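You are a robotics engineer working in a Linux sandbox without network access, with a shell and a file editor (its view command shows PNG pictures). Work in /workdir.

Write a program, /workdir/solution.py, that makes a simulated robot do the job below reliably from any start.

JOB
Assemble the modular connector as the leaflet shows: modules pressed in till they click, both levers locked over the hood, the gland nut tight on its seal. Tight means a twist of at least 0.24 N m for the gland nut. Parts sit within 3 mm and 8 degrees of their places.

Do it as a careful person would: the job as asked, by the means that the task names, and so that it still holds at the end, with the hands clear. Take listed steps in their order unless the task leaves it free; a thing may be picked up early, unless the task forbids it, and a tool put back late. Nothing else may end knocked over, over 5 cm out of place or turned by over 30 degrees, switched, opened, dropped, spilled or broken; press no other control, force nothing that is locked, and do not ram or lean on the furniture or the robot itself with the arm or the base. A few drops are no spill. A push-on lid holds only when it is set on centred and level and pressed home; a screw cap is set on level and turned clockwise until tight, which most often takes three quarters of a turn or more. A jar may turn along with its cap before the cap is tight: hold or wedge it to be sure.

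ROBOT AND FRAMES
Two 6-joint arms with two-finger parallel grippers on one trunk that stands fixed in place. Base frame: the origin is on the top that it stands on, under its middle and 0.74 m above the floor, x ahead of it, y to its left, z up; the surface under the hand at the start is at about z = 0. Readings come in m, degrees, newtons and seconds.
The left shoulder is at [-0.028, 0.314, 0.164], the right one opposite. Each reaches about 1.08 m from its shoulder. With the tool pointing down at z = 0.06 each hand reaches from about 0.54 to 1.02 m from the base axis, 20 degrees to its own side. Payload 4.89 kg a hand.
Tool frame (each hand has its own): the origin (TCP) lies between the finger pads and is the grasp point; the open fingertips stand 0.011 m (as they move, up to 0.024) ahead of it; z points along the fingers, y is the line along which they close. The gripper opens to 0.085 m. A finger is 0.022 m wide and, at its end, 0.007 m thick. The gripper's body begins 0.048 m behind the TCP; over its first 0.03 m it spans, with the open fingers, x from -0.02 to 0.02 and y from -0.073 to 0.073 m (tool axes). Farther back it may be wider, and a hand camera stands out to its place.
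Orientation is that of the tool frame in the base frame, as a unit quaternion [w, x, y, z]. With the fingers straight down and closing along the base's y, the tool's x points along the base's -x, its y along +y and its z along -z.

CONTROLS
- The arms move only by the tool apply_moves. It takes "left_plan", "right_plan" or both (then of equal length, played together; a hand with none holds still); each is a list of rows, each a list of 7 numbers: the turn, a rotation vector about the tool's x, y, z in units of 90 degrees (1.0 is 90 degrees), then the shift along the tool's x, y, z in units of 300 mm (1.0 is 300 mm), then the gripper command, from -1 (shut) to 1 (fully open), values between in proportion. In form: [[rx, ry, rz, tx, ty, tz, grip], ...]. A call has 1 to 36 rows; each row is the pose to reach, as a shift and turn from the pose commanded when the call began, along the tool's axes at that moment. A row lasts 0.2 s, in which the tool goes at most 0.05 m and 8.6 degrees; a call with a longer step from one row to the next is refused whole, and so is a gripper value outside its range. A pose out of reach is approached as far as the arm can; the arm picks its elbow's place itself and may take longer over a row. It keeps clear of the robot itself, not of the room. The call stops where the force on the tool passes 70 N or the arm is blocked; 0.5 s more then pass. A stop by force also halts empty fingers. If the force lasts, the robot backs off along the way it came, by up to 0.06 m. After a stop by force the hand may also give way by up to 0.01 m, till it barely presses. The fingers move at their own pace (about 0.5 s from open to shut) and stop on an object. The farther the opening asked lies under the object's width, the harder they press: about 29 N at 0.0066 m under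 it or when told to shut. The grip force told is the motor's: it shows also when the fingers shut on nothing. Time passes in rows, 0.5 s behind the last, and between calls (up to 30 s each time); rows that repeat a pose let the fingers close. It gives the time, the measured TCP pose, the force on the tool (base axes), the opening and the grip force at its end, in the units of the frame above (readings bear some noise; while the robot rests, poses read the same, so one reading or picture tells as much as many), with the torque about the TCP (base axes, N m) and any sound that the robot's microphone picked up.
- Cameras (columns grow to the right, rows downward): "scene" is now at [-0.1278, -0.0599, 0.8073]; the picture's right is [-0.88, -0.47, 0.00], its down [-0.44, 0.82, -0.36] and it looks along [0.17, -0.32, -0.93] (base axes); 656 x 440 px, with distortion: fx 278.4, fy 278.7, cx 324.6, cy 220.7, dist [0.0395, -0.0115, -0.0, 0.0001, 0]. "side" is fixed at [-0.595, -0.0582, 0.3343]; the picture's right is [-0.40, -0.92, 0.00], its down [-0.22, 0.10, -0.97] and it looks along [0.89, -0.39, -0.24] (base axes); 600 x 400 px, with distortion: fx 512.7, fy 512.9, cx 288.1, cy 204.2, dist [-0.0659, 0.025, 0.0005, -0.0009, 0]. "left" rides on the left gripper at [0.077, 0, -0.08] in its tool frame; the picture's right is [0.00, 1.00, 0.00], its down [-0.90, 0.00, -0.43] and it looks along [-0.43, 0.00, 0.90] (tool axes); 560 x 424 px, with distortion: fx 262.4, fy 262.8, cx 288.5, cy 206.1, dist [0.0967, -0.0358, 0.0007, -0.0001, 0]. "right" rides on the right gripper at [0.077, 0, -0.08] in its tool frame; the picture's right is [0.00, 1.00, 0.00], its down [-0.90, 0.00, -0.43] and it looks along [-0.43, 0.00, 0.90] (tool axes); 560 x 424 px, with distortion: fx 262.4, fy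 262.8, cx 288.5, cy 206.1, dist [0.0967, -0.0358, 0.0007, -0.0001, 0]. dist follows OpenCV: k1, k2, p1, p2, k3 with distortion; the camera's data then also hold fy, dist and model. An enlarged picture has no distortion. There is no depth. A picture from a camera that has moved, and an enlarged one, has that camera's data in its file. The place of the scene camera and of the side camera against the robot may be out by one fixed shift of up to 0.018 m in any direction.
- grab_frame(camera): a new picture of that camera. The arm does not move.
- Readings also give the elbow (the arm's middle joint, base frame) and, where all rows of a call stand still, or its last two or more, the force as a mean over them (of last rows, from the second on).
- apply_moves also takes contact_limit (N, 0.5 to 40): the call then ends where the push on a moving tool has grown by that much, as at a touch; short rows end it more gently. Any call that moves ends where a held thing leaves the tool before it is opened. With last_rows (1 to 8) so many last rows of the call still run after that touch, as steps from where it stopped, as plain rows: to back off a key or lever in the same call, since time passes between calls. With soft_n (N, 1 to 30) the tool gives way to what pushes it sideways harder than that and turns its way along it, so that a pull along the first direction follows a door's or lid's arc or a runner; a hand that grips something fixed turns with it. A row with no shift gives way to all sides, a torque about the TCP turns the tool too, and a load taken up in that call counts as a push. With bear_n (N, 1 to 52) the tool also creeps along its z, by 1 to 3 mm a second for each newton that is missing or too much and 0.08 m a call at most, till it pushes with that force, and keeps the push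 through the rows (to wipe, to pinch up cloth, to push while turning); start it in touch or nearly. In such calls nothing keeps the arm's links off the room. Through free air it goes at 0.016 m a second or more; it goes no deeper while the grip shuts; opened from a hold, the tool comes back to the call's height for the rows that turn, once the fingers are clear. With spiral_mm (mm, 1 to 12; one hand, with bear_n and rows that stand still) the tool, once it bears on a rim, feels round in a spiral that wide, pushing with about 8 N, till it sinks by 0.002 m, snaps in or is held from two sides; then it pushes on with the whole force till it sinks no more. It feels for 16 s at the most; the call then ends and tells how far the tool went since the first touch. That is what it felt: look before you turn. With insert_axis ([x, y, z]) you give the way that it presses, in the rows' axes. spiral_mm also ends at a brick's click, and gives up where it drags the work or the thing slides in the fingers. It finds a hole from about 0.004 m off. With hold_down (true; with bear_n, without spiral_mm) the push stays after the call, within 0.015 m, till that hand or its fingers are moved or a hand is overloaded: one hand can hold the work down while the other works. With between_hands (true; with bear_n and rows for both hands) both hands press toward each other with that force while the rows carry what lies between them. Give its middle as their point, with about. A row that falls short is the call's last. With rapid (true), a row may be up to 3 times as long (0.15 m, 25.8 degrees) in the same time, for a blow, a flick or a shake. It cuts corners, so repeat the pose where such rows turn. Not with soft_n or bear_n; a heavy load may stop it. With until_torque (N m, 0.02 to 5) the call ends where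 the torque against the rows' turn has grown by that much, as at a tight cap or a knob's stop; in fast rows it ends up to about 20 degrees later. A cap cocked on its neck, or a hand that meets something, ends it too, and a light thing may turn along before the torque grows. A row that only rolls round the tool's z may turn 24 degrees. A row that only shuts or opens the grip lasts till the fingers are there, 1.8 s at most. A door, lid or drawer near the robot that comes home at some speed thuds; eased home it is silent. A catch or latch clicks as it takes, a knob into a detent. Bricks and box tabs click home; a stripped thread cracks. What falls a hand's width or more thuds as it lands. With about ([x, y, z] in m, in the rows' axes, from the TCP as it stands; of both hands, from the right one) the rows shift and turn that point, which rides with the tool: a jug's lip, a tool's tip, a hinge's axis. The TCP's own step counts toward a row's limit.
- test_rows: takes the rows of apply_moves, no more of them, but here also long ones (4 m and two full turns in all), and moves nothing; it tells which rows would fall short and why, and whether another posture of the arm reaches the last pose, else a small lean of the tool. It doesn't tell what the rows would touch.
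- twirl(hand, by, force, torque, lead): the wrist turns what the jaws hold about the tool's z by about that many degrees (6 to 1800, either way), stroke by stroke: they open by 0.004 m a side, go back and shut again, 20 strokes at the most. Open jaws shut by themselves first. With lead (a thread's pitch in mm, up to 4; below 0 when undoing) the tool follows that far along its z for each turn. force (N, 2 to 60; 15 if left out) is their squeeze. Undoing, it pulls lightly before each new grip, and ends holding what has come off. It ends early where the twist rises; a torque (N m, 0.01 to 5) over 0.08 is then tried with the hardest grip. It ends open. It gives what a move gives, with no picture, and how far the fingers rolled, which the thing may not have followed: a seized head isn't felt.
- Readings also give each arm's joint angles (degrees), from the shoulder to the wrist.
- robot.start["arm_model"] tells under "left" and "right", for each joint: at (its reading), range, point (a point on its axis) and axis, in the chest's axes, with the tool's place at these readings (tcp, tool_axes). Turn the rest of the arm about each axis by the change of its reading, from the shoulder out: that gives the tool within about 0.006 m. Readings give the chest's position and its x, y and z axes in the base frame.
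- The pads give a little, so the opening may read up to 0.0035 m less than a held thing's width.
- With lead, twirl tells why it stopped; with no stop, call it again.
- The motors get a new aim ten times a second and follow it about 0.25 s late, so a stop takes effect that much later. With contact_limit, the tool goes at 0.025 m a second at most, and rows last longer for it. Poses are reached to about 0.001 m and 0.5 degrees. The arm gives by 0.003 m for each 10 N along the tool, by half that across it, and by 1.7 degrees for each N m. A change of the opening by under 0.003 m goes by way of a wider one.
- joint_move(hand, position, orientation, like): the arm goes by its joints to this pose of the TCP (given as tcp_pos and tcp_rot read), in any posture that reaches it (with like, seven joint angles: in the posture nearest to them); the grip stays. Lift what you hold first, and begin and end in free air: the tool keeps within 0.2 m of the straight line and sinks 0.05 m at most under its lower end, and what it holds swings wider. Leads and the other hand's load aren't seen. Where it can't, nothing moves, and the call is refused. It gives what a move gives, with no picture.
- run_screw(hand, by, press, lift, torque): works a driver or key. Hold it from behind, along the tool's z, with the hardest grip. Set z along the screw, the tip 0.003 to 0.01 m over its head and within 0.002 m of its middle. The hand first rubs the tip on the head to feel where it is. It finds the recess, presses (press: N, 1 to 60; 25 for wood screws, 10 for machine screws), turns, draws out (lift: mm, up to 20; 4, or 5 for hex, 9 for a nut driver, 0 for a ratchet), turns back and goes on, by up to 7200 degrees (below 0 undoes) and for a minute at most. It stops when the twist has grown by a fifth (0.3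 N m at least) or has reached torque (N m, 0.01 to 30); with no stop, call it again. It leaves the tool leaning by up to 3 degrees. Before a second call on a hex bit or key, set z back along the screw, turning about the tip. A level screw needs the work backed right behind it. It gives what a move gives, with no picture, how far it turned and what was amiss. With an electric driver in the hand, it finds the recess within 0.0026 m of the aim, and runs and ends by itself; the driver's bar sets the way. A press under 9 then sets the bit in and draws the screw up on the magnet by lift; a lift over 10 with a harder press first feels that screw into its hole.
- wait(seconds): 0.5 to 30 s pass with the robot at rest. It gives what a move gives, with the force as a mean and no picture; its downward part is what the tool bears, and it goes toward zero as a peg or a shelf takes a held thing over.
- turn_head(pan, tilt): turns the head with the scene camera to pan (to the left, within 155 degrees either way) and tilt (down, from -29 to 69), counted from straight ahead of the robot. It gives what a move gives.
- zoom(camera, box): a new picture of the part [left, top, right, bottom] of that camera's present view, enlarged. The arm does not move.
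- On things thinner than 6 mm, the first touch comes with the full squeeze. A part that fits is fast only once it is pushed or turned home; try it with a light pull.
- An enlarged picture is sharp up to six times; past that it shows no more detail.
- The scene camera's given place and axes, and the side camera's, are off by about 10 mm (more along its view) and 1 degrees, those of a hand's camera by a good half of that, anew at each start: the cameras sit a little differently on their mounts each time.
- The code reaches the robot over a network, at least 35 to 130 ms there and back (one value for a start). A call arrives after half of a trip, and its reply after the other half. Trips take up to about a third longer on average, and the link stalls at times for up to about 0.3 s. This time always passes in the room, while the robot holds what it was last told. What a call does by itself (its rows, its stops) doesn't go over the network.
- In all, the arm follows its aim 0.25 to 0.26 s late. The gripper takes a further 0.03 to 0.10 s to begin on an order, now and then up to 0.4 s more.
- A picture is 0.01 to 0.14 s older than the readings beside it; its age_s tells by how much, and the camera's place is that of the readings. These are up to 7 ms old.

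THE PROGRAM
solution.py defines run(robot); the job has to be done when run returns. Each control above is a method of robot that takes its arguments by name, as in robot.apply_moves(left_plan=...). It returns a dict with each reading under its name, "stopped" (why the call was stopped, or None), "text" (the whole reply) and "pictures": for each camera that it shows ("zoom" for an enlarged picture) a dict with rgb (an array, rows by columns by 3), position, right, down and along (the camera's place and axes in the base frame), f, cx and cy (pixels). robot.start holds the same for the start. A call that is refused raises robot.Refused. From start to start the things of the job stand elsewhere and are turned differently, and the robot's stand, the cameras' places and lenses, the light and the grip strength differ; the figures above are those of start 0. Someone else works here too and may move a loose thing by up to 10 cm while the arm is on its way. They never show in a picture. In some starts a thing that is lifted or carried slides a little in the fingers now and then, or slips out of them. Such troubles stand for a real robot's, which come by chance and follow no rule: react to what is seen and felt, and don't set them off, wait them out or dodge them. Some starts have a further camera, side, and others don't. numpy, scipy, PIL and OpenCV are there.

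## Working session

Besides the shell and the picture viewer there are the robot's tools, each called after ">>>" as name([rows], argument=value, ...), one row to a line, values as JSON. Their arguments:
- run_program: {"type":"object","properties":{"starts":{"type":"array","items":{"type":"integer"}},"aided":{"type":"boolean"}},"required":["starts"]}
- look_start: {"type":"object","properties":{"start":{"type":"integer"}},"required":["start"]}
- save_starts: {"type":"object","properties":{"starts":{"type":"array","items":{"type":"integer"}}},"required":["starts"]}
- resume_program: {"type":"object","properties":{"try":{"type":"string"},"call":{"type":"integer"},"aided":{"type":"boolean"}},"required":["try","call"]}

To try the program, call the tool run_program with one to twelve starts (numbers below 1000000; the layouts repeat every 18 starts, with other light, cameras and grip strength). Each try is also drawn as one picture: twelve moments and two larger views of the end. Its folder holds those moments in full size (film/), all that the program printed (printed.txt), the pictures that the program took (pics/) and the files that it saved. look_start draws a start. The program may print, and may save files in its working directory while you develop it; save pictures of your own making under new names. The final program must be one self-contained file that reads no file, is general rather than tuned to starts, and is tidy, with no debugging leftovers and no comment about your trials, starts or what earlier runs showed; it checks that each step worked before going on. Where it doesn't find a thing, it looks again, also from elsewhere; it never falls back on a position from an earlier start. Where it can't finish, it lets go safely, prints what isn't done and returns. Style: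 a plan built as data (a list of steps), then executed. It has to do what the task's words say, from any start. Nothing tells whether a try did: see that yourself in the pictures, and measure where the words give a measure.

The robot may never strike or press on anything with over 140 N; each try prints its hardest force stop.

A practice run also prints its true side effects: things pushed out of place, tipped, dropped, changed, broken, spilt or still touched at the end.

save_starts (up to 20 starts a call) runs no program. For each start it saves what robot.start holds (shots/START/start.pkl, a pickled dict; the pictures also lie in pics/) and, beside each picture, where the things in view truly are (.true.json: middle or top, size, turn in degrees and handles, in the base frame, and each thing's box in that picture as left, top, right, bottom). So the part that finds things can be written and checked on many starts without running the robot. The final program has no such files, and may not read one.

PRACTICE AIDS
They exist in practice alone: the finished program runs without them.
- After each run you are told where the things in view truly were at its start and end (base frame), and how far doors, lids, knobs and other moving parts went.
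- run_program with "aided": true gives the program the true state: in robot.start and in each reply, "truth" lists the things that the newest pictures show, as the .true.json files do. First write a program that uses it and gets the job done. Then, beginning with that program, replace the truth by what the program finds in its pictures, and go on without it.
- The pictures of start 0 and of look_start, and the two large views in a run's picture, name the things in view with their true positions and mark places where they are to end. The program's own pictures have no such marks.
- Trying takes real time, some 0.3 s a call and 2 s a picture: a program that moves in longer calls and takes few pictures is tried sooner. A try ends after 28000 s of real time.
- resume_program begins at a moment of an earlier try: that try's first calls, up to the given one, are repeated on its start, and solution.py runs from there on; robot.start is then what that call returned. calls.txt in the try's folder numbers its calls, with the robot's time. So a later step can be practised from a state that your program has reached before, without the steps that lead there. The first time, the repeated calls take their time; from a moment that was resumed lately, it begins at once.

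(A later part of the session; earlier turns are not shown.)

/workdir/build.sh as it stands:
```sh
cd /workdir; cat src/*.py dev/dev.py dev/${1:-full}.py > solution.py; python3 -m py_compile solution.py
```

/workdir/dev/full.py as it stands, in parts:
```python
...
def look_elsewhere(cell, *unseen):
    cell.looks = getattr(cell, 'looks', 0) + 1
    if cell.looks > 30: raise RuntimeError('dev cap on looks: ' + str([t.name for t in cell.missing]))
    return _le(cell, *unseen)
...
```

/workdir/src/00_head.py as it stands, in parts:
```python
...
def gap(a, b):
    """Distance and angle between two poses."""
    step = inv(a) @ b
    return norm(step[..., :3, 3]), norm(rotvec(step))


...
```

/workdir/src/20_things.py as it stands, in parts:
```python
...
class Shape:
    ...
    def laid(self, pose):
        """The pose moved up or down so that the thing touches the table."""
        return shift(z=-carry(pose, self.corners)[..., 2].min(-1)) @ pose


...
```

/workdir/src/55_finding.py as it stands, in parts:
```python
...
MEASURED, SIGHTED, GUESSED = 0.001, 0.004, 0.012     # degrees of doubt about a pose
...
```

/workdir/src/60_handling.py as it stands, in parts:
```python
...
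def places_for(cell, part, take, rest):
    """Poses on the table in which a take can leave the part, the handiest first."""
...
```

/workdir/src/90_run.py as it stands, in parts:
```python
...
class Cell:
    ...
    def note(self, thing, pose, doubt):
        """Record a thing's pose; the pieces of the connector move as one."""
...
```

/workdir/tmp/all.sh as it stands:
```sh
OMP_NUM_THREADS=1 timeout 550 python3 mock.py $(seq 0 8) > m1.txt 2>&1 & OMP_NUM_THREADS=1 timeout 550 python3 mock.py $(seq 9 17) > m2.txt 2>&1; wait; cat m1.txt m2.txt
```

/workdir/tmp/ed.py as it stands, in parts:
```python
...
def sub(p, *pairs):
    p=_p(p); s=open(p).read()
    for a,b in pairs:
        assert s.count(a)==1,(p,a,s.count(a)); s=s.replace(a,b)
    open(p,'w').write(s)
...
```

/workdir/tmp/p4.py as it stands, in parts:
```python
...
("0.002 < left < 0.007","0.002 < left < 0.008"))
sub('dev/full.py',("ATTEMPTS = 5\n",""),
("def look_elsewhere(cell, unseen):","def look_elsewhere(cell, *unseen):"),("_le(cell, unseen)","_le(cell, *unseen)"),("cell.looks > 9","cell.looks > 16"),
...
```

```bash
cd /workdir; cat src/60_handling.py
```

```text
# ---------------------------------------------------------------- taking and moving parts

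STEEPEST = 66     # how far from straight down the tool may point to take or leave a part


@dataclass
class Take:
    """One way to pick up a part."""
    cost: float
    arm: Arm
    grip: Grip
    twin: np.ndarray
    hold: np.ndarray
    opening: float
    room: float
    goal: np.ndarray = None     # where the part goes: its seat, or its pose on the table

    def tool(self, part_pose):
        return part_pose @ self.twin @ self.hold


def crowding(room):
    return np.clip(1 - room / 0.025, 0, 1)


def slant_of(tools):
    return 180 - tilt_of(tools)


def over_the_table(tools, width):
    """Whether the tool points well down, closes about level, and keeps the pinching fingers off the table."""
    fingers, askew = finger_spheres(width), abs(tools[..., 2, 1])
    lowest = (carry(tools, fingers[:, :3])[..., 2] - fingers[:, 3]).min(-1)
    return (slant_of(tools) < STEEPEST) & (askew < askew.min() + 0.15) & (lowest > 0.002)


def takes(arm, part, pose, grip, holds, flaws=(0,)):
    """The ways in which the arm can get these holds of a part at that pose."""
    twins = part.shape.twins
    tools = (pose @ twins)[:, None] @ holds
    pairs = np.argwhere(over_the_table(tools, grip.width))
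    tools = tools[tuple(pairs.T)]
    found = []
    for margin, cost in ((0.024, 0), (0.011, 0.6)) if len(pairs) else ():
        room = arm.room_for(tools, grip.width + margin, [part])
        costs = cost + crowding(room) + (slant_of(tools) / 60) ** 2 + arm.effort(tools)
        found += [Take(costs[k] + flaws[j], arm, grip, twins[i], holds[j], grip.width + margin, room[k])
                  for k, (i, j) in enumerate(pairs) if room[k] > 0]
    return found


def direct_takes(cell, part, pose):
    """The ways to bring a part from that pose straight to its seat, the best first."""
    grip = part.shape.grips[0]
    flips = HALF_TURNS if len(part.seats) == 1 else HALF_TURNS[:1]
    found = []
    for arm, hold in itertools.product(cell.arms, shift(x=part.aside) @ flips @ grip.hold()):
        tools = cell.housing.pose @ part.seats @ hold
        room = arm.room_for(tools, grip.width + 0.016, cell.assembly + [part])
        room[arm.chain.stance(tools)[:, 1] < 0.28] = -1
        if room.max() > 0:
            for take in takes(arm, part, pose, grip, hold[None]):
                take.cost += 2 * crowding(room.max())
                take.goal, take.room = part.seats[room.argmax()], min(take.room, room.max() + 0.012)
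                found.append(take)
    return sorted((take for take in found if take.cost < 6), key=lambda take: take.cost)


def rest_for(shape, hold):
    """The most upright way to rest in which a hold can leave a part, if there is one."""
    for poses in (rest @ shape.twins for rest in shape.rests):
        slants = slant_of(poses @ hold) + 180 * (abs((poses @ hold)[:, 2, 1]) > 0.2)
        if slants.min() < STEEPEST:
            return shape.laid(poses[slants.argmin()])
    return None


@cache
def sound_holds(shape):
    """For each grip, and each lean about the line between the fingers: the holds that bite well, and their flaws."""
    sheet = np.array([(x, 0, z) for x in range(-30, 31) for z in range(-30, 31)]) * MM
    offsets = shift(*np.array([(x, 0, z) for x in range(-6, 7) for z in range(-4, 9)]).T * 0.0015)
    found = []
    for rank, grip in enumerate(shape.grips):
        under, over = (carry(grip.frame, sheet + (grip.width / 2 + y * MM) * Y) for y in (-0.3, 0.6))
        face = under[(clearance(shape.solids, under[:, None]) < 0) & (clearance(shape.solids, over[:, None]) > 0)]
        tip = np.array([0, grip.width / 2, fingertip(grip.width), 0])
        hand = np.vstack([LINK_SPHERES[4] + [0, 0, 0, 0.005], finger_spheres(grip.width + 0.011),
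                          *[beads([-12.5, 1, z], [12.5, 1, z], 0, 9) + tip for z in range(1, -30, -3)]])
        for lean in range(-180, 180, 10):
            if (rest := rest_for(shape, grip.hold(lean))) is None:
                continue
            holds = grip.hold(lean) @ offsets
            x, _, z = np.moveaxis(carry(inv(holds), face) - tip[:3], -1, 0)
            bite = np.array([norm(face[pad].std(0)) if pad.any() else 0 for pad in (abs(x) < 0.01) & (z < -0.001)])
            flaws = 0.3 * rank + 400 * (0.0055 - bite).clip(0) + 20 * norm(offsets[:, :3, 3])
            sound = ((bite > 0.002) & over_the_table(rest @ holds, grip.width)
                     & (clearance(shape.solids + shape.clutter, carry(holds, hand[:, :3]), hand[:, 3]) > 0))
            if order := [k for k in np.argsort(flaws) if sound[k]]:
                found.append((grip, holds[order], flaws[order]))
    return found


def leaning_takes(cell, part, pose, upright_only=False):
    """The best way to pick up a part for each arm, grip and lean."""
    for grip, holds, flaws in sound_holds(part.shape):
        usable = np.flatnonzero(over_the_table((pose @ part.shape.twins)[:, None] @ holds, grip.width).any(0))
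        if len(usable) and not (upright_only and slant_of(holds[0]) > 55):
            few = usable[np.unique(np.geomspace(1, len(usable), 6).round().astype(int) - 1)]
            for arm in cell.arms:
                yield from sorted(takes(arm, part, pose, grip, holds[few], flaws[few]), key=lambda take: take.cost)[:1]


def free_spots(cell, part, slanting):
    """Clear places on the table, the handiest first; for a slanting tool, near by and far from all tall things."""
    spots = table_places(cell, 0.015, margin=0.07) + 0.005 * Z
    feet = [foot.at(shift(), 0.035) for foot in cell.feet]
    room = clearance(cell.solids([part]) + feet, spots[:, None], norm(part.shape.corners[:, :2]).max())
    air = clearance(cell.things["leaflet"].solids() + feet, spots[:, None], 0.2)
    costs = 0.5 * norm(spots - cell.housing.centre) - 8 * room
    costs += norm(spots - part.whereabouts) - 3 * air if slanting else norm(spots - 0.25 * X)
    spots, costs = spots[room > 0.015], costs[room > 0.015]
    while len(spots):
        spot = spots[costs.argmin()]
        yield shift(*spot[:2])
        away = norm(spots - spot)
        spots, costs = spots[away > 0.05], (costs + 0.1 * ramp(away, 0.25, 0))[away > 0.05]


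def places_for(cell, part, take, rest):
    """Poses on the table in which a take can leave the part, the handiest first."""
    for spot in itertools.islice(free_spots(cell, part, slanting=slant_of(take.hold) > 25), 40):
        goals = spot @ turn(Z, np.arange(0, 360, 15)) @ rest
        room = take.arm.room_for(goals @ take.hold, take.opening, [part])
        order = np.argsort(crowding(room) + take.arm.effort(goals @ take.hold))
        yield from goals[order[room[order] > 0.008]][:4 if tilt_of(rest) < 30 else None]


def handy(cell, part, pose):
    """Whether a part can be fitted from that pose or, if it lies, be stood up from it."""
    if tilt_of(pose) < 30:
        return any(take.room > 0.012 for take in direct_takes(cell, part, pose))
    return any(True for take in leaning_takes(cell, part, pose, upright_only=True) if take.room > 0.012
               for _ in places_for(cell, part, take, shift()))


def moving_take(cell, part, ways):
    """One of the ways to take a part, with a handy place for it, or at least a more upright or a more open one."""
    options, tried = [], set()
    for take in ways:
        if (rest := rest_for(part.shape, take.hold)) is not None:
            cost = take.cost + (slant_of(rest @ take.hold) / 60) ** 2 + tilt_of(rest) / 15
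            options += [(cost, take, rest, True)] * int(tilt_of(rest) < 120) + [(cost + 4, take, rest, False)]
    for _, take, rest, choosy in sorted(options, key=lambda option: option[0]):
        if take.arm.load or approachable(take.arm, take.tool(part.pose)):
            goals = places_for(cell, part, take, rest)
            if choosy:
                goals = (goal for goal in untried(goals, tried) if handy(cell, part, goal))
            for take.goal in itertools.islice(goals, 8):
                if approachable(take.arm, take.goal @ take.hold):
                    return take
    return None


def untried(poses, tried):
    for pose in poses:
        if (key := tuple(pose.round(3).flat)) not in tried:
            tried.add(key)
            yield pose


def approachable(arm, *tools):
    return all(arm.can_travel(way_in(tool)[0]) for tool in tools)


def pick(cell, part, take):
    arm = take.arm
    arm.opening = take.opening
    arm.travel(way_in(take.tool(part.pose))[0])
    confirm(cell, glance(cell, arm, part.centre), part)
    way = way_in(take.tool(part.pose))
    arm.glide(way[1])
    if arm.glide(way[3], way[4], contact_limit=6):
        raise arm.held_up(f"the fingers met something on the way to the {part.name}")
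    arm.set_opening(0)
    if arm.width > take.grip.width + 0.002:
        arm.play([arm.aim] * 3)
    if not -0.005 < arm.width - take.grip.width < 0.002:
        arm.set_opening(take.opening)
        raise arm.held_up(f"the fingers did not close squarely on the {part.name}")
    arm.load, arm.hold, part.pose = part, take.hold, None
    arm.rise()


def set_down(cell, part, take):
    arm = take.arm
    arm.travel(way_in(take.goal @ arm.hold)[0])
    if check_load(cell, arm):
        if gap(arm.hold, take.hold)[1] > 12:
            raise Setback(f"the {part.name} has swung round in the fingers")
        view = mask_for(cell, hand_view(cell, arm, take.goal[:3, 3], 0.12), cell.housing)
        bare, in_sight = view.share(carry(inv(view.pose), places_around(take.goal[:3, 3], 0.045, 0.005)), "table")
        if (1 - bare) * in_sight > 0.1:
            raise arm.held_up(f"the place for the {part.name} is not clear")
    way = way_in(take.goal @ arm.hold)
    arm.glide(way[3], shift(z=-0.003) @ way[4], contact_limit=3)
    pose = arm.pose @ inv(arm.hold)
    arm.release(take.opening - take.grip.width)
    cell.note(part, part.shape.laid(pose), SIGHTED)
    arm.rise()


def locate(cell, part):
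    if part.pose is not None:
        inspect(cell, part)
    if part.pose is None:
        raise Setback(f"the {part.name} is not where it was")


def loose_parts_near(cell, place, distance):
    parts = [thing for thing in cell.things.values() if thing.shape.grips and thing.pose is not None
             and thing.fitted is None and norm(thing.centre - place) < thing.shape.radius + distance]
    return sorted(parts, key=lambda part: norm(part.centre - place))


def move(cell, part):
    """Put a part in a better place, or else take away a loose neighbour that is in the way of the fingers."""
    for thing in loose_parts_near(cell, part.centre, part.shape.radius + 0.035):
        if thing is not part:
            locate(cell, thing)
        if take := moving_take(cell, thing, leaning_takes(cell, thing, thing.pose)):
            pick(cell, thing, take)
            set_down(cell, thing, take)
            return
    raise Setback(f"there is no way to move the {part.name}")


def bring_in_reach(cell, part):
    """Move and stand up a part until it can go straight to its seat; returns that way to take it."""
    for _ in range(6):
        locate(cell, part)
        for take in direct_takes(cell, part, part.pose)[:12]:
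            if approachable(take.arm, take.tool(part.pose), cell.housing.pose @ take.goal @ take.hold):
                return take
        move(cell, part)
    raise Setback(f"the {part.name} could not be brought within reach")


def fetch(cell, part, base):
    """Bring a part over its seat on the base. Returns the arm that holds it and the seat's pose."""
    take = bring_in_reach(cell, part)
    arm = take.arm
    pick(cell, part, take)
    arm.travel(way_in(cell.housing.pose @ take.goal @ arm.hold)[0])
    if not check_load(cell, arm) or gap(arm.hold, take.hold)[1] > 12:
        raise Setback(f"the {part.name} has slid in the fingers")
    confirm(cell, glance(cell, arm, base.centre), base)
    return arm, cell.housing.pose @ take.goal
```

```bash
cd /workdir; cat src/70_steps.py src/90_run.py
```

```text
# ---------------------------------------------------------------- the steps of the job

TIGHT = 0.38     # N m on the nut: the 0.24 that is asked for, and a margin for the sensor's noise
NUT_HOME = 0.103     # the height at which it then stands
SLOT_WALL = Grip(90, 0.003, 0.042)


def go_over(cell, tools, opening, landmark, onward=shift()):
    """Have a hand above one of these poses, given in the housing's frame, with room to move onward from it.

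    Returns the arm and that pose.
    """
    arm, poses = cell.working_arm, cell.housing.pose @ tools
    distances, angles = gap(arm.pose, poses)
    if distances.min() < 0.03:
        return arm, poses[angles.argmin()]
    options = []
    for arm in cell.arms:
        room = np.min([arm.room_for(goals, opening, cell.assembly) for goals in (poses, onward @ poses)], 0)
        options += [(cost, arm, tool) for cost, tool in zip((crowding(room) + arm.effort(poses))[room > 0],
                                                            tools[room > 0])]
    for _, arm, tool in sorted(options, key=lambda option: option[0]):
        if approachable(arm, cell.housing.pose @ tool):
            arm.opening = OPEN
            arm.travel(way_in(cell.housing.pose @ tool)[0])
            confirm(cell, glance(cell, arm, landmark.centre), landmark)
            return arm, cell.housing.pose @ tool
    raise Setback("the connector cannot be reached")


def workable(cell, pose, leeway):
    """Whether the hands could get at the seats and the levers with that much to spare, were the housing at a pose."""
    parts = [thing for thing in cell.things.values() if thing.shape.grips]
    works = [(way_in(part.seats @ shift(x=part.aside) @ HALF_TURNS @ part.shape.grips[0].hold()), 0.05)
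             for part in parts if len(part.seats) == 1]
    works += [(np.array([stroke[::3] for _, stroke in lever_strokes(side)]), 0) for side in (0, 1)]
    arms = [arm for arm in cell.arms if norm((arm.chain.base - pose[:3, 3])[:2]) > 0.33]
    return all(any(arm.room_along(pose @ ways, width, parts + [cell.housing]).max() > leeway for arm in arms)
               for ways, width in works)


def make_room(cell, _=None):
    """If the housing stands too cramped, slide it by as little as will do, holding the wall between its last slots."""
    housing = cell.housing
    if len(cell.assembly) > 3 or workable(cell, housing.pose, 0.002):
        return
    plate = carry(housing.pose, np.array([(x, y, 5) for x in range(-95, 96, 10) for y in range(-60, 61, 10)]) * MM)
    slides = [shift(*offset) for offset in sorted(places_around(0 * X, 0.11, 0.01), key=norm)
              if clearance(cell.solids(cell.assembly) + cell.feet, plate + offset) > 0]
    slide = next((slide for leeway in (0.02, 0.009) for slide in slides
                  if workable(cell, slide @ housing.pose, leeway)), None)
    if slide is None:
        if workable(cell, housing.pose, 0):
            return
        raise Setback("there is no room to work on the housing")
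    holds = np.array([shift(x=0.018) @ SLOT_WALL.hold(lean) @ flip for lean in (-20, 0, 20) for flip in HALF_TURNS])
    arm, tool = go_over(cell, holds, 0.011, housing, onward=slide)
    arm.set_opening(0.011)
    arm.glide(*way_in(tool)[3:], contact_limit=6)
    if gap(arm.pose, tool)[0] > 0.003:
        raise arm.held_up("the fingers did not go into the housing's slots")
    arm.set_opening(0)
    arm.glide(slide @ arm.aim, pace=0.002, contact_limit=40)
    arm.hover = arm.pose @ inv(tool) @ arm.hover
    arm.glide(arm.pose)
    arm.release(0.008)
    arm.rise()
    survey(cell)
    if not workable(cell, housing.pose, 0):
        raise Setback("the housing still stands too cramped")


def prepare(cell, name):
    part = cell.things[name]
    if part.fitted is None:
        if part.pose is None or tilt_of(part.pose) > 30 or not direct_takes(cell, part, part.pose):
            bring_in_reach(cell, part)


def put_in_place(cell, part, base, force=0):
    """Fetch a part, lower it into its seat on the base, push it down and let go."""
    arm, seat = fetch(cell, part, base)
    tool = seat @ arm.hold
    above = shift(z=part.rim + 0.002) @ tool
    arm.glide(shift(z=0.012) @ above)
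    if not arm.glide(above, contact_limit=5):
        arm.trim(above)
    arm.bear(5, 6 + round(part.rim / 0.003))
    if (arm.pose - tool)[2, 3] > part.slack:
        arm.bear(8, 3, spiral_mm=3)
    if not -0.006 < (arm.pose - tool)[2, 3] < part.slack:
        raise Setback(f"the {part.name} did not go into its place")
    if force:
        arm.bear(force, 10)
    arm.release()
    part.fitted = inv(cell.housing.pose) @ seat
    cell.note(part, seat, MEASURED)
    return arm


def not_fitted(part, trouble):
    part.fitted = None
    return Setback(f"the {part.name} {trouble}")


def check_seated(cell, arm, part, base):
    """Rise, and see that the part sits where it belongs on its base."""
    arm.rise()
    view = glance(cell, arm, base.centre)
    confirm(cell, view, base)
    pose = fit([mask_for(cell, view, part)], part, part.pose, ON_TABLE / 10, 0.003)
    if edge_score(view, part, pose) < 0.45 or gap(pose, part.pose)[0] > 0.002:
        raise not_fitted(part, "does not sit in its place")


def push_home(cell, part, base, forces):
    """Push on a part's top with shut fingers, harder if need be, and check by its height that it is home."""
    on_top = Grip(part.shape.grips[0].yaw, 0, part.shape.corners[:, 2].max())
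    pushes = part.fitted @ shift(x=part.aside) @ part.shape.twins @ on_top.hold()
    arm, tool = go_over(cell, pushes, 0, base)
    arm.glide(shift(z=0.025) @ tool)
    arm.set_opening(0)
    arm.glide(shift(z=0.001) @ tool, contact_limit=8)
    for force in forces:
        arm.bear(force, 8)
        if (proud := (arm.pose - tool)[2, 3]) < 0.001:
            break
    arm.rise()
    if abs(proud) > 0.002:
        raise not_fitted(part, "is not home")


def fit_module(cell, name):
    part = cell.things[name]
    if part.fitted is None:
        put_in_place(cell, part, cell.housing, force=25)
    push_home(cell, part, cell.housing, forces=(25, 45))


def fit_hood(cell, name):
    part = cell.things[name]
    if part.fitted is None:
        check_seated(cell, put_in_place(cell, part, cell.housing), part, cell.housing)


def lever_strokes(side):
    """Rows of tool poses, in the housing's frame, in which shut fingers lift a lever's handle along its arc.

    The track, in mm, is that of the fingertips' inner edge. The tool leans outward so as to wedge
    under the handle, and may roll to one side to keep the arm clear.
    """
    track = [(84, 90), (84, 65), (84, 40), (82, 17), (78, 17), (75.5, 17.5)]
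    for angle in np.arange(4, 51, 3):
        overlap, bearing = 9 - 0.1 * angle, np.radians(2.5 + angle)
        track.append((30.9 + 46 * np.cos(bearing) - 0.26 * overlap, 23.2 + 46 * np.sin(bearing) - 0.97 * overlap))
    x, z = np.array(track + [(56, 56), (53, 56)]).T * MM
    lean = np.minimum(7.5 * np.arange(len(x)), 15)
    for roll, flip in itertools.product(range(-30, 31, 10), HALF_TURNS):
        edge = HALF_TURNS[side] @ shift(x, 0, z + 0.1 * MM * abs(roll)) @ turn(Y, lean) @ turn(X, roll)
        yield roll, edge @ shift(0.011, 0, fingertip(0)) @ DOWN @ flip


def lock_lever(cell, side):
    options = []
    for arm, (roll, stroke) in itertools.product(cell.arms, lever_strokes(side)):
        room = arm.room_along(cell.housing.pose @ stroke, 0, cell.assembly)
        if room > 0:
            options.append((crowding(room) + abs(roll) / 30 + arm.effort(cell.housing.pose @ stroke[2]), arm, stroke))
    for _, arm, stroke in sorted(options, key=lambda option: option[0]):
        if arm.can_travel(cell.housing.pose @ stroke[0]):
            break
    else:
        for part in loose_parts_near(cell, carry(cell.housing.pose @ HALF_TURNS[side], 0.1 * X[None])[0], 0.04):
            locate(cell, part)
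            move(cell, part)
        raise Setback("a lever cannot be reached")
    arm.opening = OPEN
    arm.travel(cell.housing.pose @ stroke[0])
    confirm(cell, glance(cell, arm, cell.housing.centre), cell.housing)
    stroke = cell.housing.pose @ stroke
    arm.set_opening(0)
    arm.glide(stroke[2])
    if arm.glide(stroke[3], contact_limit=6):
        raise arm.held_up("the fingers met something beside the lever")
    stopped = arm.play(stroke[4:15], contact_limit=20) or arm.play(stroke[15:], contact_limit=7)
    left = gap(arm.pose, stroke[-1])[0]
    arm.glide(stroke[1], stroke[0])
    if not stopped or not 0.002 < left < 0.008:
        raise Setback("the lever did not stop in its locked place")


def fit_seal(cell, name):
    part, hood = cell.things[name], cell.things["hood"]
    if part.fitted is None:
        check_seated(cell, put_in_place(cell, part, hood), part, hood)


def free_turn(cell, arm, tool, sign):
    """How far the open hand can turn one way about its axis."""
    angles = np.arange(0, 340, 10)
    stances = arm.chain.stance(tool @ turn(Z, sign * angles))
    stances[:, 5] = np.unwrap(stances[:, 5], period=360)
    blocked = np.flatnonzero(arm.room(stances, 0.046, cell.assembly) < 0.008)
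    return angles[max(blocked[0] - 1, 0)] if len(blocked) else angles[-1]


def fit_nut(cell, name):
    """Set the nut on its thread and turn it, stroke by stroke, until the wrist feels the twist asked for."""
    part, hood = cell.things[name], cell.things["hood"]
    if part.fitted is None:
        put_in_place(cell, part, hood)
    arm, tool = go_over(cell, part.fitted @ NUT.twins @ NUT.grips[0].hold(depth=0.0095), 0.046, hood)
    back, forth = -free_turn(cell, arm, tool, -1), free_turn(cell, arm, tool, 1)
    angle, turned, twist = 0, 0, 0
    while twist < TIGHT and turned < 2000 and forth - back > 60:
        begin = angle - (angle - back) // 60 * 60
        arm.set_opening(0.046)
        arm.glide(tool @ turn(Z, angle))
        arm.play(tool @ turn(Z, angle + (begin - angle) * eased((angle - begin) / 8)))
        arm.trim(tool)
        arm.set_opening(0)
        if not 0.026 < arm.width < 0.036:
            break
        stopped = arm.play(arm.aim @ turn(Z, np.arange(0, forth - begin, 6)), bear_n=5, until_torque=0.25)
        angle = begin + (yaw_of(inv(tool @ turn(Z, begin)) @ arm.aim) + 10) % 360 - 10
        while stopped and twist < TIGHT and angle < forth:
            arm.play(arm.aim @ turn(Z, [2, 4, 4, 4, 4]))
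            angle, twist = angle + 4, arm.reading("moment")[2]
        turned += angle - begin
    arm.set_opening(0.046)
    if twist < TIGHT:
        raise not_fitted(part, "did not become tight")
    part.fitted = shift(z=NUT_HOME) @ turn(Z, yaw_of(part.fitted) - angle)
    push_home(cell, part, hood, forces=(5,))


def withdraw(cell, _=None):
    for arm in cell.arms:
        if arm.load is None and arm.opening < arm.width - 0.004:
            arm.release()
        arm.rise()
        higher = shift(z=np.array([0.02, 0.04, 0.06])) @ arm.aim
        if arm.pose[2, 3] < 0.2 and arm.room_along(higher, arm.width) > 0:
            arm.glide(higher[-1])


def empty_hands(cell, _=None):
    for arm in cell.arms:
        if part := arm.load:
            grip = min(part.shape.grips, key=lambda grip: abs(grip.width - arm.width))
            take = moving_take(cell, part, [Take(0, arm, grip, shift(), arm.hold, grip.width + 0.02, 0)])
            if not take:
                raise Setback(f"there is no place to leave the {part.name}")
            set_down(cell, part, take)


def stand_clear(cell, _=None):
    for arm in cell.arms:
        arm.park()


# ---------------------------------------------------------------- the plan and its execution

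class Cell:
    """The robot and what is known about its surroundings."""

    def __init__(self, robot):
        self.robot, self.readings = robot, dict(robot.start)
        self.things = things_of_the_job()
        self.housing = self.things["housing"]
        self.arms = [Arm(self, "left"), Arm(self, "right")]
        self.camera = Camera("scene", self.readings["pictures"]["scene"])
        self.feet = [MAST[0]] + [solid(ring(76, 0, 200)).at(shift(*arm.chain.base[:2])) for arm in self.arms]
        self.table = solid(ring(48, -1000, 1000))

    def call(self, control, **arguments):
        reply = getattr(self.robot, control)(**arguments)
        self.readings.update(reply)
        return reply

    def note(self, thing, pose, doubt):
        """Record a thing's pose; the pieces of the connector move as one."""
        thing.pose, thing.doubt = pose, doubt
        if doubt < GUESSED:
            thing.whereabouts = thing.centre
        if thing in self.assembly:
            self.housing.pose = pose if thing is self.housing else pose @ inv(thing.fitted)
            for part in self.assembly[1:]:
                part.pose = self.housing.pose @ part.fitted

    @property
    def missing(self):
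        return [thing for thing in self.things.values()
                if thing.pose is None and thing.fitted is None and all(arm.load is not thing for arm in self.arms)]

    @property
    def assembly(self):
        return [self.housing] + [thing for thing in self.things.values() if thing.fitted is not None]

    @property
    def working_arm(self):
        return min(self.arms, key=lambda arm: gap(arm.pose, self.housing.pose)[0])

    def solids(self, ignore=()):
        return [body for thing in self.things.values() if thing.pose is not None and thing not in ignore
                for body in thing.solids()]


MODULES = ["grey module", "orange module", "green module", "blue module"]

# Each step: what it achieves, the action that achieves it, and the action's argument.
PLAN = [
    ("all things found", survey, None),
    ("room to work on the housing", make_room, None),
    *[(f"{name} upright and within reach", prepare, name) for name in MODULES + ["hood", "seal", "nut"]],
    *[(f"{name} clicked into its slot", fit_module, name) for name in MODULES],
    ("hood on the housing", fit_hood, "hood"),
    ("first lever locked", lock_lever, 0),
    ("second lever locked", lock_lever, 1),
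    ("seal in the gland", fit_seal, "seal"),
    ("gland nut tight", fit_nut, "nut"),
    ("hands clear", stand_clear, None),
]
RECOVERY = [withdraw, empty_hands, survey, make_room]
SAFE_STOP = [withdraw, empty_hands, stand_clear]
ATTEMPTS = 14


def carry_out(cell, step):
    """Do one step, with a fresh look at everything after each setback. Returns whether it was achieved."""
    outcome, action, argument = step
    for attempt in range(ATTEMPTS):
        try:
            for remedy in RECOVERY if attempt else ():
                remedy(cell)
            if not (attempt and action in RECOVERY):
                action(cell, argument)
            print("done:", outcome)
            return True
        except Exception as trouble:     # a setback, a refused call or anything unforeseen
            print("setback:", trouble)
    return False


def run(robot):
    cell = Cell(robot)
    left = list(itertools.dropwhile(lambda step: carry_out(cell, step), PLAN))
    for action in SAFE_STOP if left else ():
        try:
            action(cell)
        except Exception as trouble:
            print("setback:", trouble)
    for outcome, _, _ in left:
        print("NOT DONE:", outcome)
```

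```bash
cd /workdir; cat src/00_head.py src/20_things.py; cat tmp/fz.py; cat tmp/ed.py
```

```text
"""Assemble the modular connector: four modules, hood, two levers, gland seal, gland nut.

Lengths are in metres unless a table says mm, angles in degrees, poses are 4x4 matrices.
"""
import itertools
from dataclasses import dataclass, field, replace
from functools import cache, cached_property

import cv2
import numpy as np
from scipy.spatial import ConvexHull, KDTree
from scipy.spatial.transform import Rotation

MM = 0.001
X, Y, Z = np.eye(3)


class Setback(Exception):
    """A step did not work out; it may be tried again."""


# ---------------------------------------------------------------- poses

def shift(x=0.0, y=0.0, z=0.0):
    offset = np.stack(np.broadcast_arrays(x, y, z), -1)
    pose = np.tile(np.eye(4), offset.shape[:-1] + (1, 1))
    pose[..., :3, 3] = offset
    return pose


def turn(axis, degrees=1.0):
    vector = np.radians(np.asarray(degrees, float)[..., None] * axis)
    pose = np.tile(np.eye(4), vector.shape[:-1] + (1, 1))
    pose[..., :3, :3] = Rotation.from_rotvec(vector.reshape(-1, 3)).as_matrix().reshape(vector.shape + (3,))
    return pose


def nudge(step):
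    """The pose of a small step: three shifts in mm and a rotation vector in degrees."""
    step = np.asarray(step, float)
    pose = turn(step[..., 3:])
    pose[..., :3, 3] = step[..., :3] * MM
    return pose


def inv(pose):
    return np.linalg.inv(pose)


def carry(pose, points):
    """Points of a frame, expressed in the frame that its pose is given in."""
    return points @ np.swapaxes(pose[..., :3, :3], -1, -2) + pose[..., None, :3, 3]


def norm(vectors):
    return np.linalg.norm(vectors, axis=-1)


def unit(vectors):
    return vectors / np.maximum(norm(vectors), 1e-12)[..., None]


def rotvec(pose):
    return np.degrees(Rotation.from_matrix(pose[..., :3, :3]).as_rotvec())


def gap(a, b):
    """Distance and angle between two poses."""
    step = inv(a) @ b
    return norm(step[..., :3, 3]), norm(rotvec(step))


def blend(a, b, share):
    """Poses on the straight way from a to b."""
    step = inv(a) @ b
    return a @ nudge(np.multiply.outer(share, np.r_[step[:3, 3] / MM, rotvec(step)]))


def tilt_of(pose):
    return np.degrees(np.arccos(np.clip(pose[..., 2, 2], -1, 1)))


def yaw_of(pose):
    return np.degrees(np.arctan2(pose[..., 1, 0], pose[..., 0, 0]))


DOWN = turn(Y, 180)


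# ---------------------------------------------------------------- the things of the job

@dataclass
class Grip:
    """Two opposite faces to pinch: the turns that bring y across them, their distance and height."""
    yaw: float
    width: float
    height: float
    depth: float = 0.0
    roll: float = 0.0

    @property
    def frame(self):
        return shift(z=self.height) @ turn(Z, self.yaw) @ turn(X, self.roll)

    def hold(self, lean=0.0, depth=None):
        """The tool's pose in the part's frame, with the fingertips that deep past the pinch point."""
        depth = self.depth if depth is None else depth
        return self.frame @ turn(Y, lean) @ DOWN @ shift(z=depth - fingertip(self.width))


class Edges:
    """Points along the edges of convex solids and flat marks, each with the two faces that meet there."""

    def __init__(self, solids, marks, interval, bevel=0.0, most=1000):
        lines = []
        for corners in solids:
            hull = ConvexHull(corners)
            for face, (triangle, neighbours) in enumerate(zip(hull.simplices, hull.neighbors)):
                lines += [(*corners[np.delete(triangle, k)], *hull.equations[[face, other], :3])
                          for k, other in enumerate(neighbours)
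                          if other > face and hull.equations[face, :3] @ hull.equations[other, :3] < 0.999]
        for mark in marks:
            normal = unit(np.cross(mark[1] - mark[0], mark[2] - mark[1]))
            lines += [(a, b, normal, normal) for a, b in zip(mark, np.roll(mark, -1, 0))]
        samples = []
        for a, b, left, right in lines:
            count = max(1, round(norm(b - a) / interval))
            samples += [(a + (b - a) * (k + 0.7) / (count + 0.4), unit(b - a), left, right) for k in range(count)]
        points, self.along, self.left, self.right = np.swapaxes(samples[::len(samples) // most + 1], 0, 1)
        cosine = (self.left * self.right).sum(1)
        self.marked, self.sharp = cosine > 0.9999, cosine < 0.7
        self.bevel = np.where(self.marked, 0, bevel)[:, None]
        self.points = points - self.bevel * (self.left + self.right) / (1 + cosine[:, None]).clip(0.5)

    def seen_from(self, eye):
        """The points, the way outward from each, and which are on the outline or on a crease in sight."""
        sight = eye - self.points
        left, right = (sight * self.left).sum(-1) > 0, (sight * self.right).sum(-1) > 0
        outward, middle = unit(np.cross(sight, self.along)), unit(self.left + self.right)
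        outward *= np.sign((outward * middle).sum(-1, keepdims=True))
        points = self.points + self.bevel * np.where((left != right)[..., None], outward, middle)
        return points, outward, left != right, left & right & (self.sharp | self.marked)


@dataclass(eq=False)
class Shape:
    """A thing as it stands upright, with the origin under its middle."""
    solids: list
    marks: list = field(default_factory=list)     # flat outlines that show on it
    clutter: list = field(default_factory=list)   # room taken by details that are not modelled
    twins: np.ndarray = field(default_factory=lambda: shift()[None])   # turns that leave it the same
    rests: tuple = (shift(),)                     # the ways in which it can lie or be let go
    grips: tuple = ()                             # the first one serves to fit it
    core: np.ndarray = None                       # points that show its colour; all through it if not given
    mirrors: np.ndarray = None                    # their normals, if it mirrors the table where it does not face up
    label: np.ndarray = ()                        # points on its yellow label
    bevel: float = 0.0

    def __post_init__(self):
        self.corners = np.vstack([body.corners for body in self.solids + self.clutter])
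        self.centre = (self.corners.min(0) + self.corners.max(0)) / 2
        self.radius = norm(self.corners - self.centre).max()
        self.step = float(np.clip(self.radius / 12, 0.003, 0.024))
        outlines = [body.corners for body in self.solids]
        self.edges = Edges(outlines, self.marks, self.radius / 14, self.bevel)
        self.rough_edges = Edges(outlines, self.marks, self.radius / 4, self.bevel, most=100)
        self.hull_edges = Edges([np.vstack(outlines)], [], self.radius / 3)
        if self.core is None:
            shares = np.random.default_rng(0).dirichlet(np.full(len(outlines[0]), 1.5 / len(outlines[0])), 30)
            self.core = 0.9 * shares @ outlines[0] + 0.1 * outlines[0].mean(0)

    def laid(self, pose):
        """The pose moved up or down so that the thing touches the table."""
        return shift(z=-carry(pose, self.corners)[..., 2].min(-1)) @ pose


HALF_TURNS = turn(Z, [0, 180])
TUMBLES = shift(), turn(Y, 90), turn(X, 90), turn(Y, 180)

HOUSING = Shape(
    solids=[solid(slab(-94.5, 94.5, -59.4, 59.4, 0, 9.2))],
    marks=[slab(-72.5, -27.5, -52.5, -37.5, 10.2), slab(-46.9, 46.9, -21.4, 21.4, 39.6)],
    clutter=[solid(slab(-77, 77, -29, 29, 10, 30)), solid(slab(-42, 42, -17.5, 17.5, 10, 47))]
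    + [solid(slab(25, 72, 25, 29, 30), slab(48, 60, 25, 29, 54)).at(shift(y=y) @ half)
       for half, y in zip(HALF_TURNS[[0, 0, 1, 1]], (0, -0.054, 0, 0.054))],
    label=slab(-66, -34, -48, -42, 10))
PAGE = shift(0, -0.0965, 0.001) @ turn(X, 60.5)
LEAFLET = Shape(
    solids=[solid(slab(-210, 210, 0, 304, -1, 0)).at(PAGE), solid(slab(-210, 210, -94, 96.5, 0, 2))],
    marks=[carry(PAGE, slab(82, 192, 11, 81, 0))],
    clutter=[solid(slab(-209, 209, -93, 96, 2), slab(-209, 209, 52, 54, 260))],
    core=carry(PAGE, np.array([(x, y, 0) for x in range(-190, 191, 38) for y in (20, 70, 120)]) * MM))
BOARD = Shape(
    solids=[solid(slab(-88, 88, -34, 34, 0, 8))],
    clutter=[solid(slab(-80, 80, -14, 14, 8, 18))],
    twins=HALF_TURNS)
MODULE = Shape(
    solids=[solid(slab(-7.3, 7.3, -15, 15, 0, 42))],
    twins=HALF_TURNS, rests=TUMBLES[:3], bevel=0.001,
    grips=(Grip(0, 0.030, 0.027, -0.002), Grip(90, 0.0146, 0.027, -0.002), Grip(0, 0.042, 0.021, roll=90)))
END_FOR_END = shift(z=0.042) @ DOWN
CONTACTS = {"grey": (3, [0], [-9, 0, 9]), "orange": (1.15, [-3, 3], range(-10, 11, 4)),      # radius, xs, ys in mm
            "green": (4.4, [0], [-7, 7]), "blue": (2.1, [0], [-9, 0, 9])}
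CLOSE_UPS = {colour + " module": replace(MODULE, marks=[ring(radius, 42.2, sides=12) + (x * MM, y * MM, 0)
                                                        for x in xs for y in ys])
             for colour, (radius, xs, ys) in CONTACTS.items()}
HOOD = Shape(
    solids=[solid(slab(-47.4, 47.4, -21.5, 21.5, 0, 34.5), slab(-33.6, 33.6, -19.5, 19.5, 56)),
            solid(ring(17, 56, 60.5, sides=6)), solid(ring(12.4, 60.5, 74.1))],
    marks=[ring(9.2, 74.1)],
    clutter=[solid(slab(x - 4.5, x + 4.5, -27.5, 27.5, 5.5, 14.5)) for x in (-29, 29)],
    twins=HALF_TURNS, rests=(shift(), turn(X, 101), turn(Y, 25), turn(Y, 139)),
    grips=(Grip(0, 0.043, 0.030, 0.008), Grip(90, 0.0246, 0.067, 0.005)))
SEAL = Shape(
    solids=[solid(ring(8, 0, 21))],
    marks=[ring(4.9, 21), ring(4.9, 0)[::-1]],
    twins=np.concatenate([end @ turn(Z, np.arange(0, 360, 15)) for end in (shift(), shift(z=0.021) @ DOWN)]),
    rests=TUMBLES[:2],
    grips=(Grip(0, 0.016, 0.014, 0.002), Grip(0, 0.021, 0.0105, roll=90)))
SIXTHS = turn(Z, np.arange(0, 360, 60))
NUT_FACES = [(shift(z=0.0226), 11), (DOWN, 12), *[(flat, 5) for flat in SIXTHS @ shift(0.015, 0, 0.007) @ turn(Y, 90)]]
NUT = Shape(
    solids=[solid(ring(17.3, 0, 14, sides=6)), solid(ring(14.6, 14, 22.6))],
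    marks=[ring(6.4, 22.6), ring(12.5, 0)[::-1]],
    core=np.vstack([carry(face, ring(radius, 0, sides=12)) for face, radius in NUT_FACES]),
    mirrors=np.repeat([face[:3, 2] for face, _ in NUT_FACES], 12, 0),
    twins=SIXTHS, rests=(shift(), turn(Y, 90), turn(Y, 180)),
    grips=(Grip(90, 0.030, 0.009, 0.005), Grip(0, 0.034, 0.008, 0.004), Grip(0, 0.0226, 0.0113, roll=90)))


@dataclass(eq=False)
class Thing:
    name: str
    shape: Shape
    colour: str
    seats: np.ndarray = None    # its possible poses in the housing's frame
    rim: float = 0.0            # how high over its seat it begins to go in
    slack: float = 0.0          # how high over its seat it may stand when it is in but not pushed home
    aside: float = 0.0          # how far off its middle it is held, to spare its neighbour
    pose: np.ndarray = None
    doubt: float = 0.0          # how far the pose may be out
    fitted: np.ndarray = None   # its pose in the housing's frame, once it is in
    whereabouts: np.ndarray = None

    @property
    def centre(self):
        return carry(self.pose, self.shape.centre[None])[0]

    @property
    def close_up(self):
        """The thing as it looks from near by, where a module shows its contacts."""
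        return replace(self, shape=CLOSE_UPS.get(self.name, self.shape))

    def solids(self):
        return [body.at(self.pose, self.doubt) for body in self.shape.solids + self.shape.clutter]


def things_of_the_job():
    """The slots a to d run from the labelled end of the housing, as the leaflet shows."""
    slots = {"grey": -0.027, "orange": -0.009, "green": 0.009, "blue": 0.027}
    modules = [Thing(colour + " module", MODULE, colour, shift(x, 0, 0.024)[None], 0.023, 0.019, aside=0.004)
               for colour, x in slots.items()]
    all_round = turn(Z, np.arange(0, 360, 30))
    things = [Thing("leaflet", LEAFLET, "grey"), Thing("housing", HOUSING, "grey"), Thing("board", BOARD, "grey"),
              Thing("hood", HOOD, "grey", shift(z=0.040)[None], 0.026, 0.0055), *modules[::-1],
              Thing("seal", SEAL, "red", shift(z=0.101) @ all_round, 0.013, 0.009),
              Thing("nut", NUT, "grey", shift(z=0.107) @ all_round, 0.015, 0.0055)]
    return {thing.name: thing for thing in things}
from mock import *
import collections
def one(seed):
    d=np.random.default_rng(seed); i=int(d.integers(18)); T=layout(i); name=['green module','hood','seal','nut'][seed%4]
    m=Mock(i,T); c=Cell(m); survey(c); p=c.things[name]; sh=p.shape
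    order=MODULES+['hood','seal','nut']
    for n in order: prepare(c,n)
    tk=[t for t in direct_takes(c,p,p.pose)][0]; tk.arm.other.park(); tk.arm.park(); m.picks.clear(); p.pose=T[name]
    for n in order[:order.index(name)]:
        t=c.things[n]; t.fitted=t.seats[0]; T[n]=t.pose=c.housing.pose@t.fitted
    for t in c.things.values(): t.doubt=0.001 if t in c.assembly else 0.004
    rests=list(sh.rests)+([END_FOR_END] if sh is MODULE else []); k=int(d.integers(1,len(rests)))
    while True:
        xy=c.housing.centre[:2]+(p.centre[:2]-c.housing.centre[:2])*d.random()+d.normal(0,0.07,2)
        P=shift(*xy)@turn(Z,d.uniform(0,360))@sh.laid(rests[k]@shift(*-sh.centre))
        pts=carry(P,np.vstack([sh.corners,sh.edges.points,sh.centre])); cl=clearance(c.solids([p])+c.feet,pts)
        if cl>0 and c.table.distance(pts).max()<0: break
    T[name]=p.pose=P; t=time.time()
    try: bring_in_reach(c,p); r='ok'
    except Setback as e: r=str(e)
    near=min([(clearance(o.solids(),pts),o.name) for o in c.things.values() if o is not p]+[(clearance(c.feet,pts),'feet')])
    print(seed,i,name[:5],k,'%s %.0f'%(near[1][:5],near[0]*1e3),r,' '.join(m.picks),'%.0fs'%(time.time()-t),flush=True)
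    return c,p
if __name__=='__main__':
    for s in map(int,sys.argv[1:]): one(s)
import os; os.chdir('/workdir')
import glob
def _p(p): return glob.glob('src/%s*'%p)[0] if p[0].isdigit() else p
def sub(p, *pairs):
    p=_p(p); s=open(p).read()
    for a,b in pairs:
        assert s.count(a)==1,(p,a,s.count(a)); s=s.replace(a,b)
    open(p,'w').write(s)
def cut(p,a,b,new):
    p=_p(p); s=open(p).read(); i=s.index(a); j=s.index(b,i) if b else len(s); open(p,'w').write(s[:i]+new+s[j:])
```

```bash
cd /workdir; cp -r src tmp/src_bak5; cd tmp; cat > e1.py <<'E'
from ed import *
sub('20',("    whereabouts: np.ndarray = None\n","    whereabouts: np.ndarray = None\n    left_at: list = field(default_factory=list)     # the poses in which it has been set down\n"))
sub('60',("""            goals = places_for(cell, part, take, rest)
""","""            goals = (goal for goal in places_for(cell, part, take, rest) if not repeats(goal, part.left_at))
"""),
("""def untried(poses, tried):""","""def repeats(pose, earlier):
    return any(distance < 0.06 and angle < 50 for distance, angle in (gap(pose, other) for other in earlier))


def untried(poses, tried):"""),
("""    cell.note(part, part.shape.laid(pose), SIGHTED)
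""","""    cell.note(part, part.shape.laid(pose), SIGHTED)
    part.left_at += list(take.goal @ part.shape.twins)
"""))
sub('dev/full.py',("if cell.looks > 30: raise RuntimeError","if cell.looks > 55: raise Cap"))
E
python3 e1.py; cd /workdir/tmp; nproc; for s in 9 41 58 15 43 53; do OMP_NUM_THREADS=1 timeout 500 python3 fz.py $s 2>&1 | cut -c1-300 & done; wait
```

```text
2
9 7 hood 3 board 48 ok r:hood@1 r:hood@11 r:hood@11 r:hood@9 r:hood@49 9s
41 11 hood 3 housi 6 ok l:hood@1 l:hood@9 l:hood@59 14s
53 13 hood 1 feet 4 there is no way to move the hood  2s
43 9 nut 2 housi 6 there is no way to move the nut  1s
15 16 nut 2 blue  50 ok r:nut@40 r:nut@30 r:nut@40 58s
58 9 seal 1 feet 38 the seal could not be brought within reach r:seal@50 r:seal@40 r:seal@30 r:seal@20 r:seal@30 r:seal@40 26s
```

```bash
cd /workdir; bash build.sh; awk 'length>120' src/*.py; cd tmp; timeout 570 bash all.sh 2>&1 | cut -c1-160 | tail -20
```

```text
0 [] cpu 8 sim 536 calls 192 r:orange@10 r:green@10 r:seal@10 l:grey@0 l:orange@0 l:green@0 l:blue@0 l:hood@0 l:seal@0 l:nut@0 . . . .
1 [] cpu 6 sim 482 calls 176 l:grey@30 r:blue@40 r:grey@0 r:orange@0 r:green@0 r:blue@0 r:hood@0 r:seal@0 r:nut@0 . . . .
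2 [] cpu 3 sim 443 calls 166 l:nut@20 r:grey@0 r:orange@0 r:green@0 r:blue@0 r:hood@0 r:seal@0 r:nut@0 . . . .
3 [] cpu 6 sim 543 calls 203 l:grey@0 l:orange@0 l:hood@0 r:grey@0 r:orange@0 r:green@0 r:blue@0 r:hood@0 r:seal@0 r:nut@0 . . . . . .
4 [] cpu 7 sim 622 calls 213 l:orange@0 l:green@10 l:hood@0 l:seal@30 r:grey@0 r:orange@0 r:green@0 r:blue@0 r:hood@0 r:seal@0 r:nut@0 . . . .
5 [] cpu 7 sim 551 calls 199 l:grey@0 l:orange@30 l:blue@0 l:nut@30 r:grey@0 r:orange@0 r:green@0 r:blue@0 r:hood@0 r:seal@0 r:nut@0 . . . .
6 [] cpu 17 sim 533 calls 182 r:blue@20 l:grey@0 l:orange@0 r:green@0 l:blue@0 r:hood@0 l:seal@0 r:nut@0 . . . .
7 [] cpu 8 sim 614 calls 217 r:grey@0 r:orange@0 r:hood@10 r:seal@0 l:grey@0 l:orange@0 l:green@0 l:blue@0 l:hood@0 l:seal@0 l:nut@0 . . . . . .
8 [] cpu 8 sim 465 calls 173 l:hood@10 l:grey@0 l:orange@0 l:green@0 l:blue@0 l:hood@0 r:seal@0 l:nut@0 . . . .
9 [] cpu 26 sim 739 calls 239 r:orange@10 l:green@20 r:green@50 r:blue@10 r:hood@10 r:nut@30 l:grey@0 l:orange@0 l:green@0 l:blue@0 l:hood@0 l:seal@0 l:nut@0 . 
10 [] cpu 8 sim 575 calls 216 l:grey@10 l:orange@0 l:green@0 l:seal@0 r:grey@0 r:orange@0 r:green@0 r:blue@0 r:hood@0 r:seal@0 r:nut@0 . . . . . .
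11 [] cpu 8 sim 568 calls 202 l:grey@0 l:orange@30 l:green@40 l:blue@20 r:grey@0 r:orange@0 r:green@0 r:blue@0 r:hood@0 r:seal@0 r:nut@0 . . . .
12 [] cpu 10 sim 499 calls 175 l:orange@30 r:grey@0 l:orange@0 l:green@0 l:blue@0 r:hood@0 l:seal@0 l:nut@0 . . . .
13 [] cpu 12 sim 639 calls 216 l:orange@30 l:green@0 l:blue@0 l:seal@0 l:nut@0 r:grey@0 r:orange@0 r:green@0 r:blue@0 r:hood@0 r:seal@0 r:nut@0 . . . .
14 [] cpu 4 sim 527 calls 191 l:grey@20 l:orange@10 l:nut@10 r:grey@0 r:orange@0 r:green@0 r:blue@0 r:hood@0 r:seal@0 r:nut@0 . . . .
15 [] cpu 18 sim 492 calls 181 l:green@0 l:blue@30 r:grey@0 r:orange@0 r:green@0 r:blue@0 r:hood@0 r:seal@0 r:nut@0 . . . .
16 [] cpu 5 sim 526 calls 185 l:grey@20 l:seal@30 r:grey@0 r:orange@0 r:green@0 r:blue@0 r:hood@0 r:seal@0 r:nut@0 . . . .
17 [] cpu 11 sim 481 calls 168 l:grey@0 l:orange@0 l:green@0 l:blue@0 r:hood@0 r:seal@0 l:nut@0 . . . .
```

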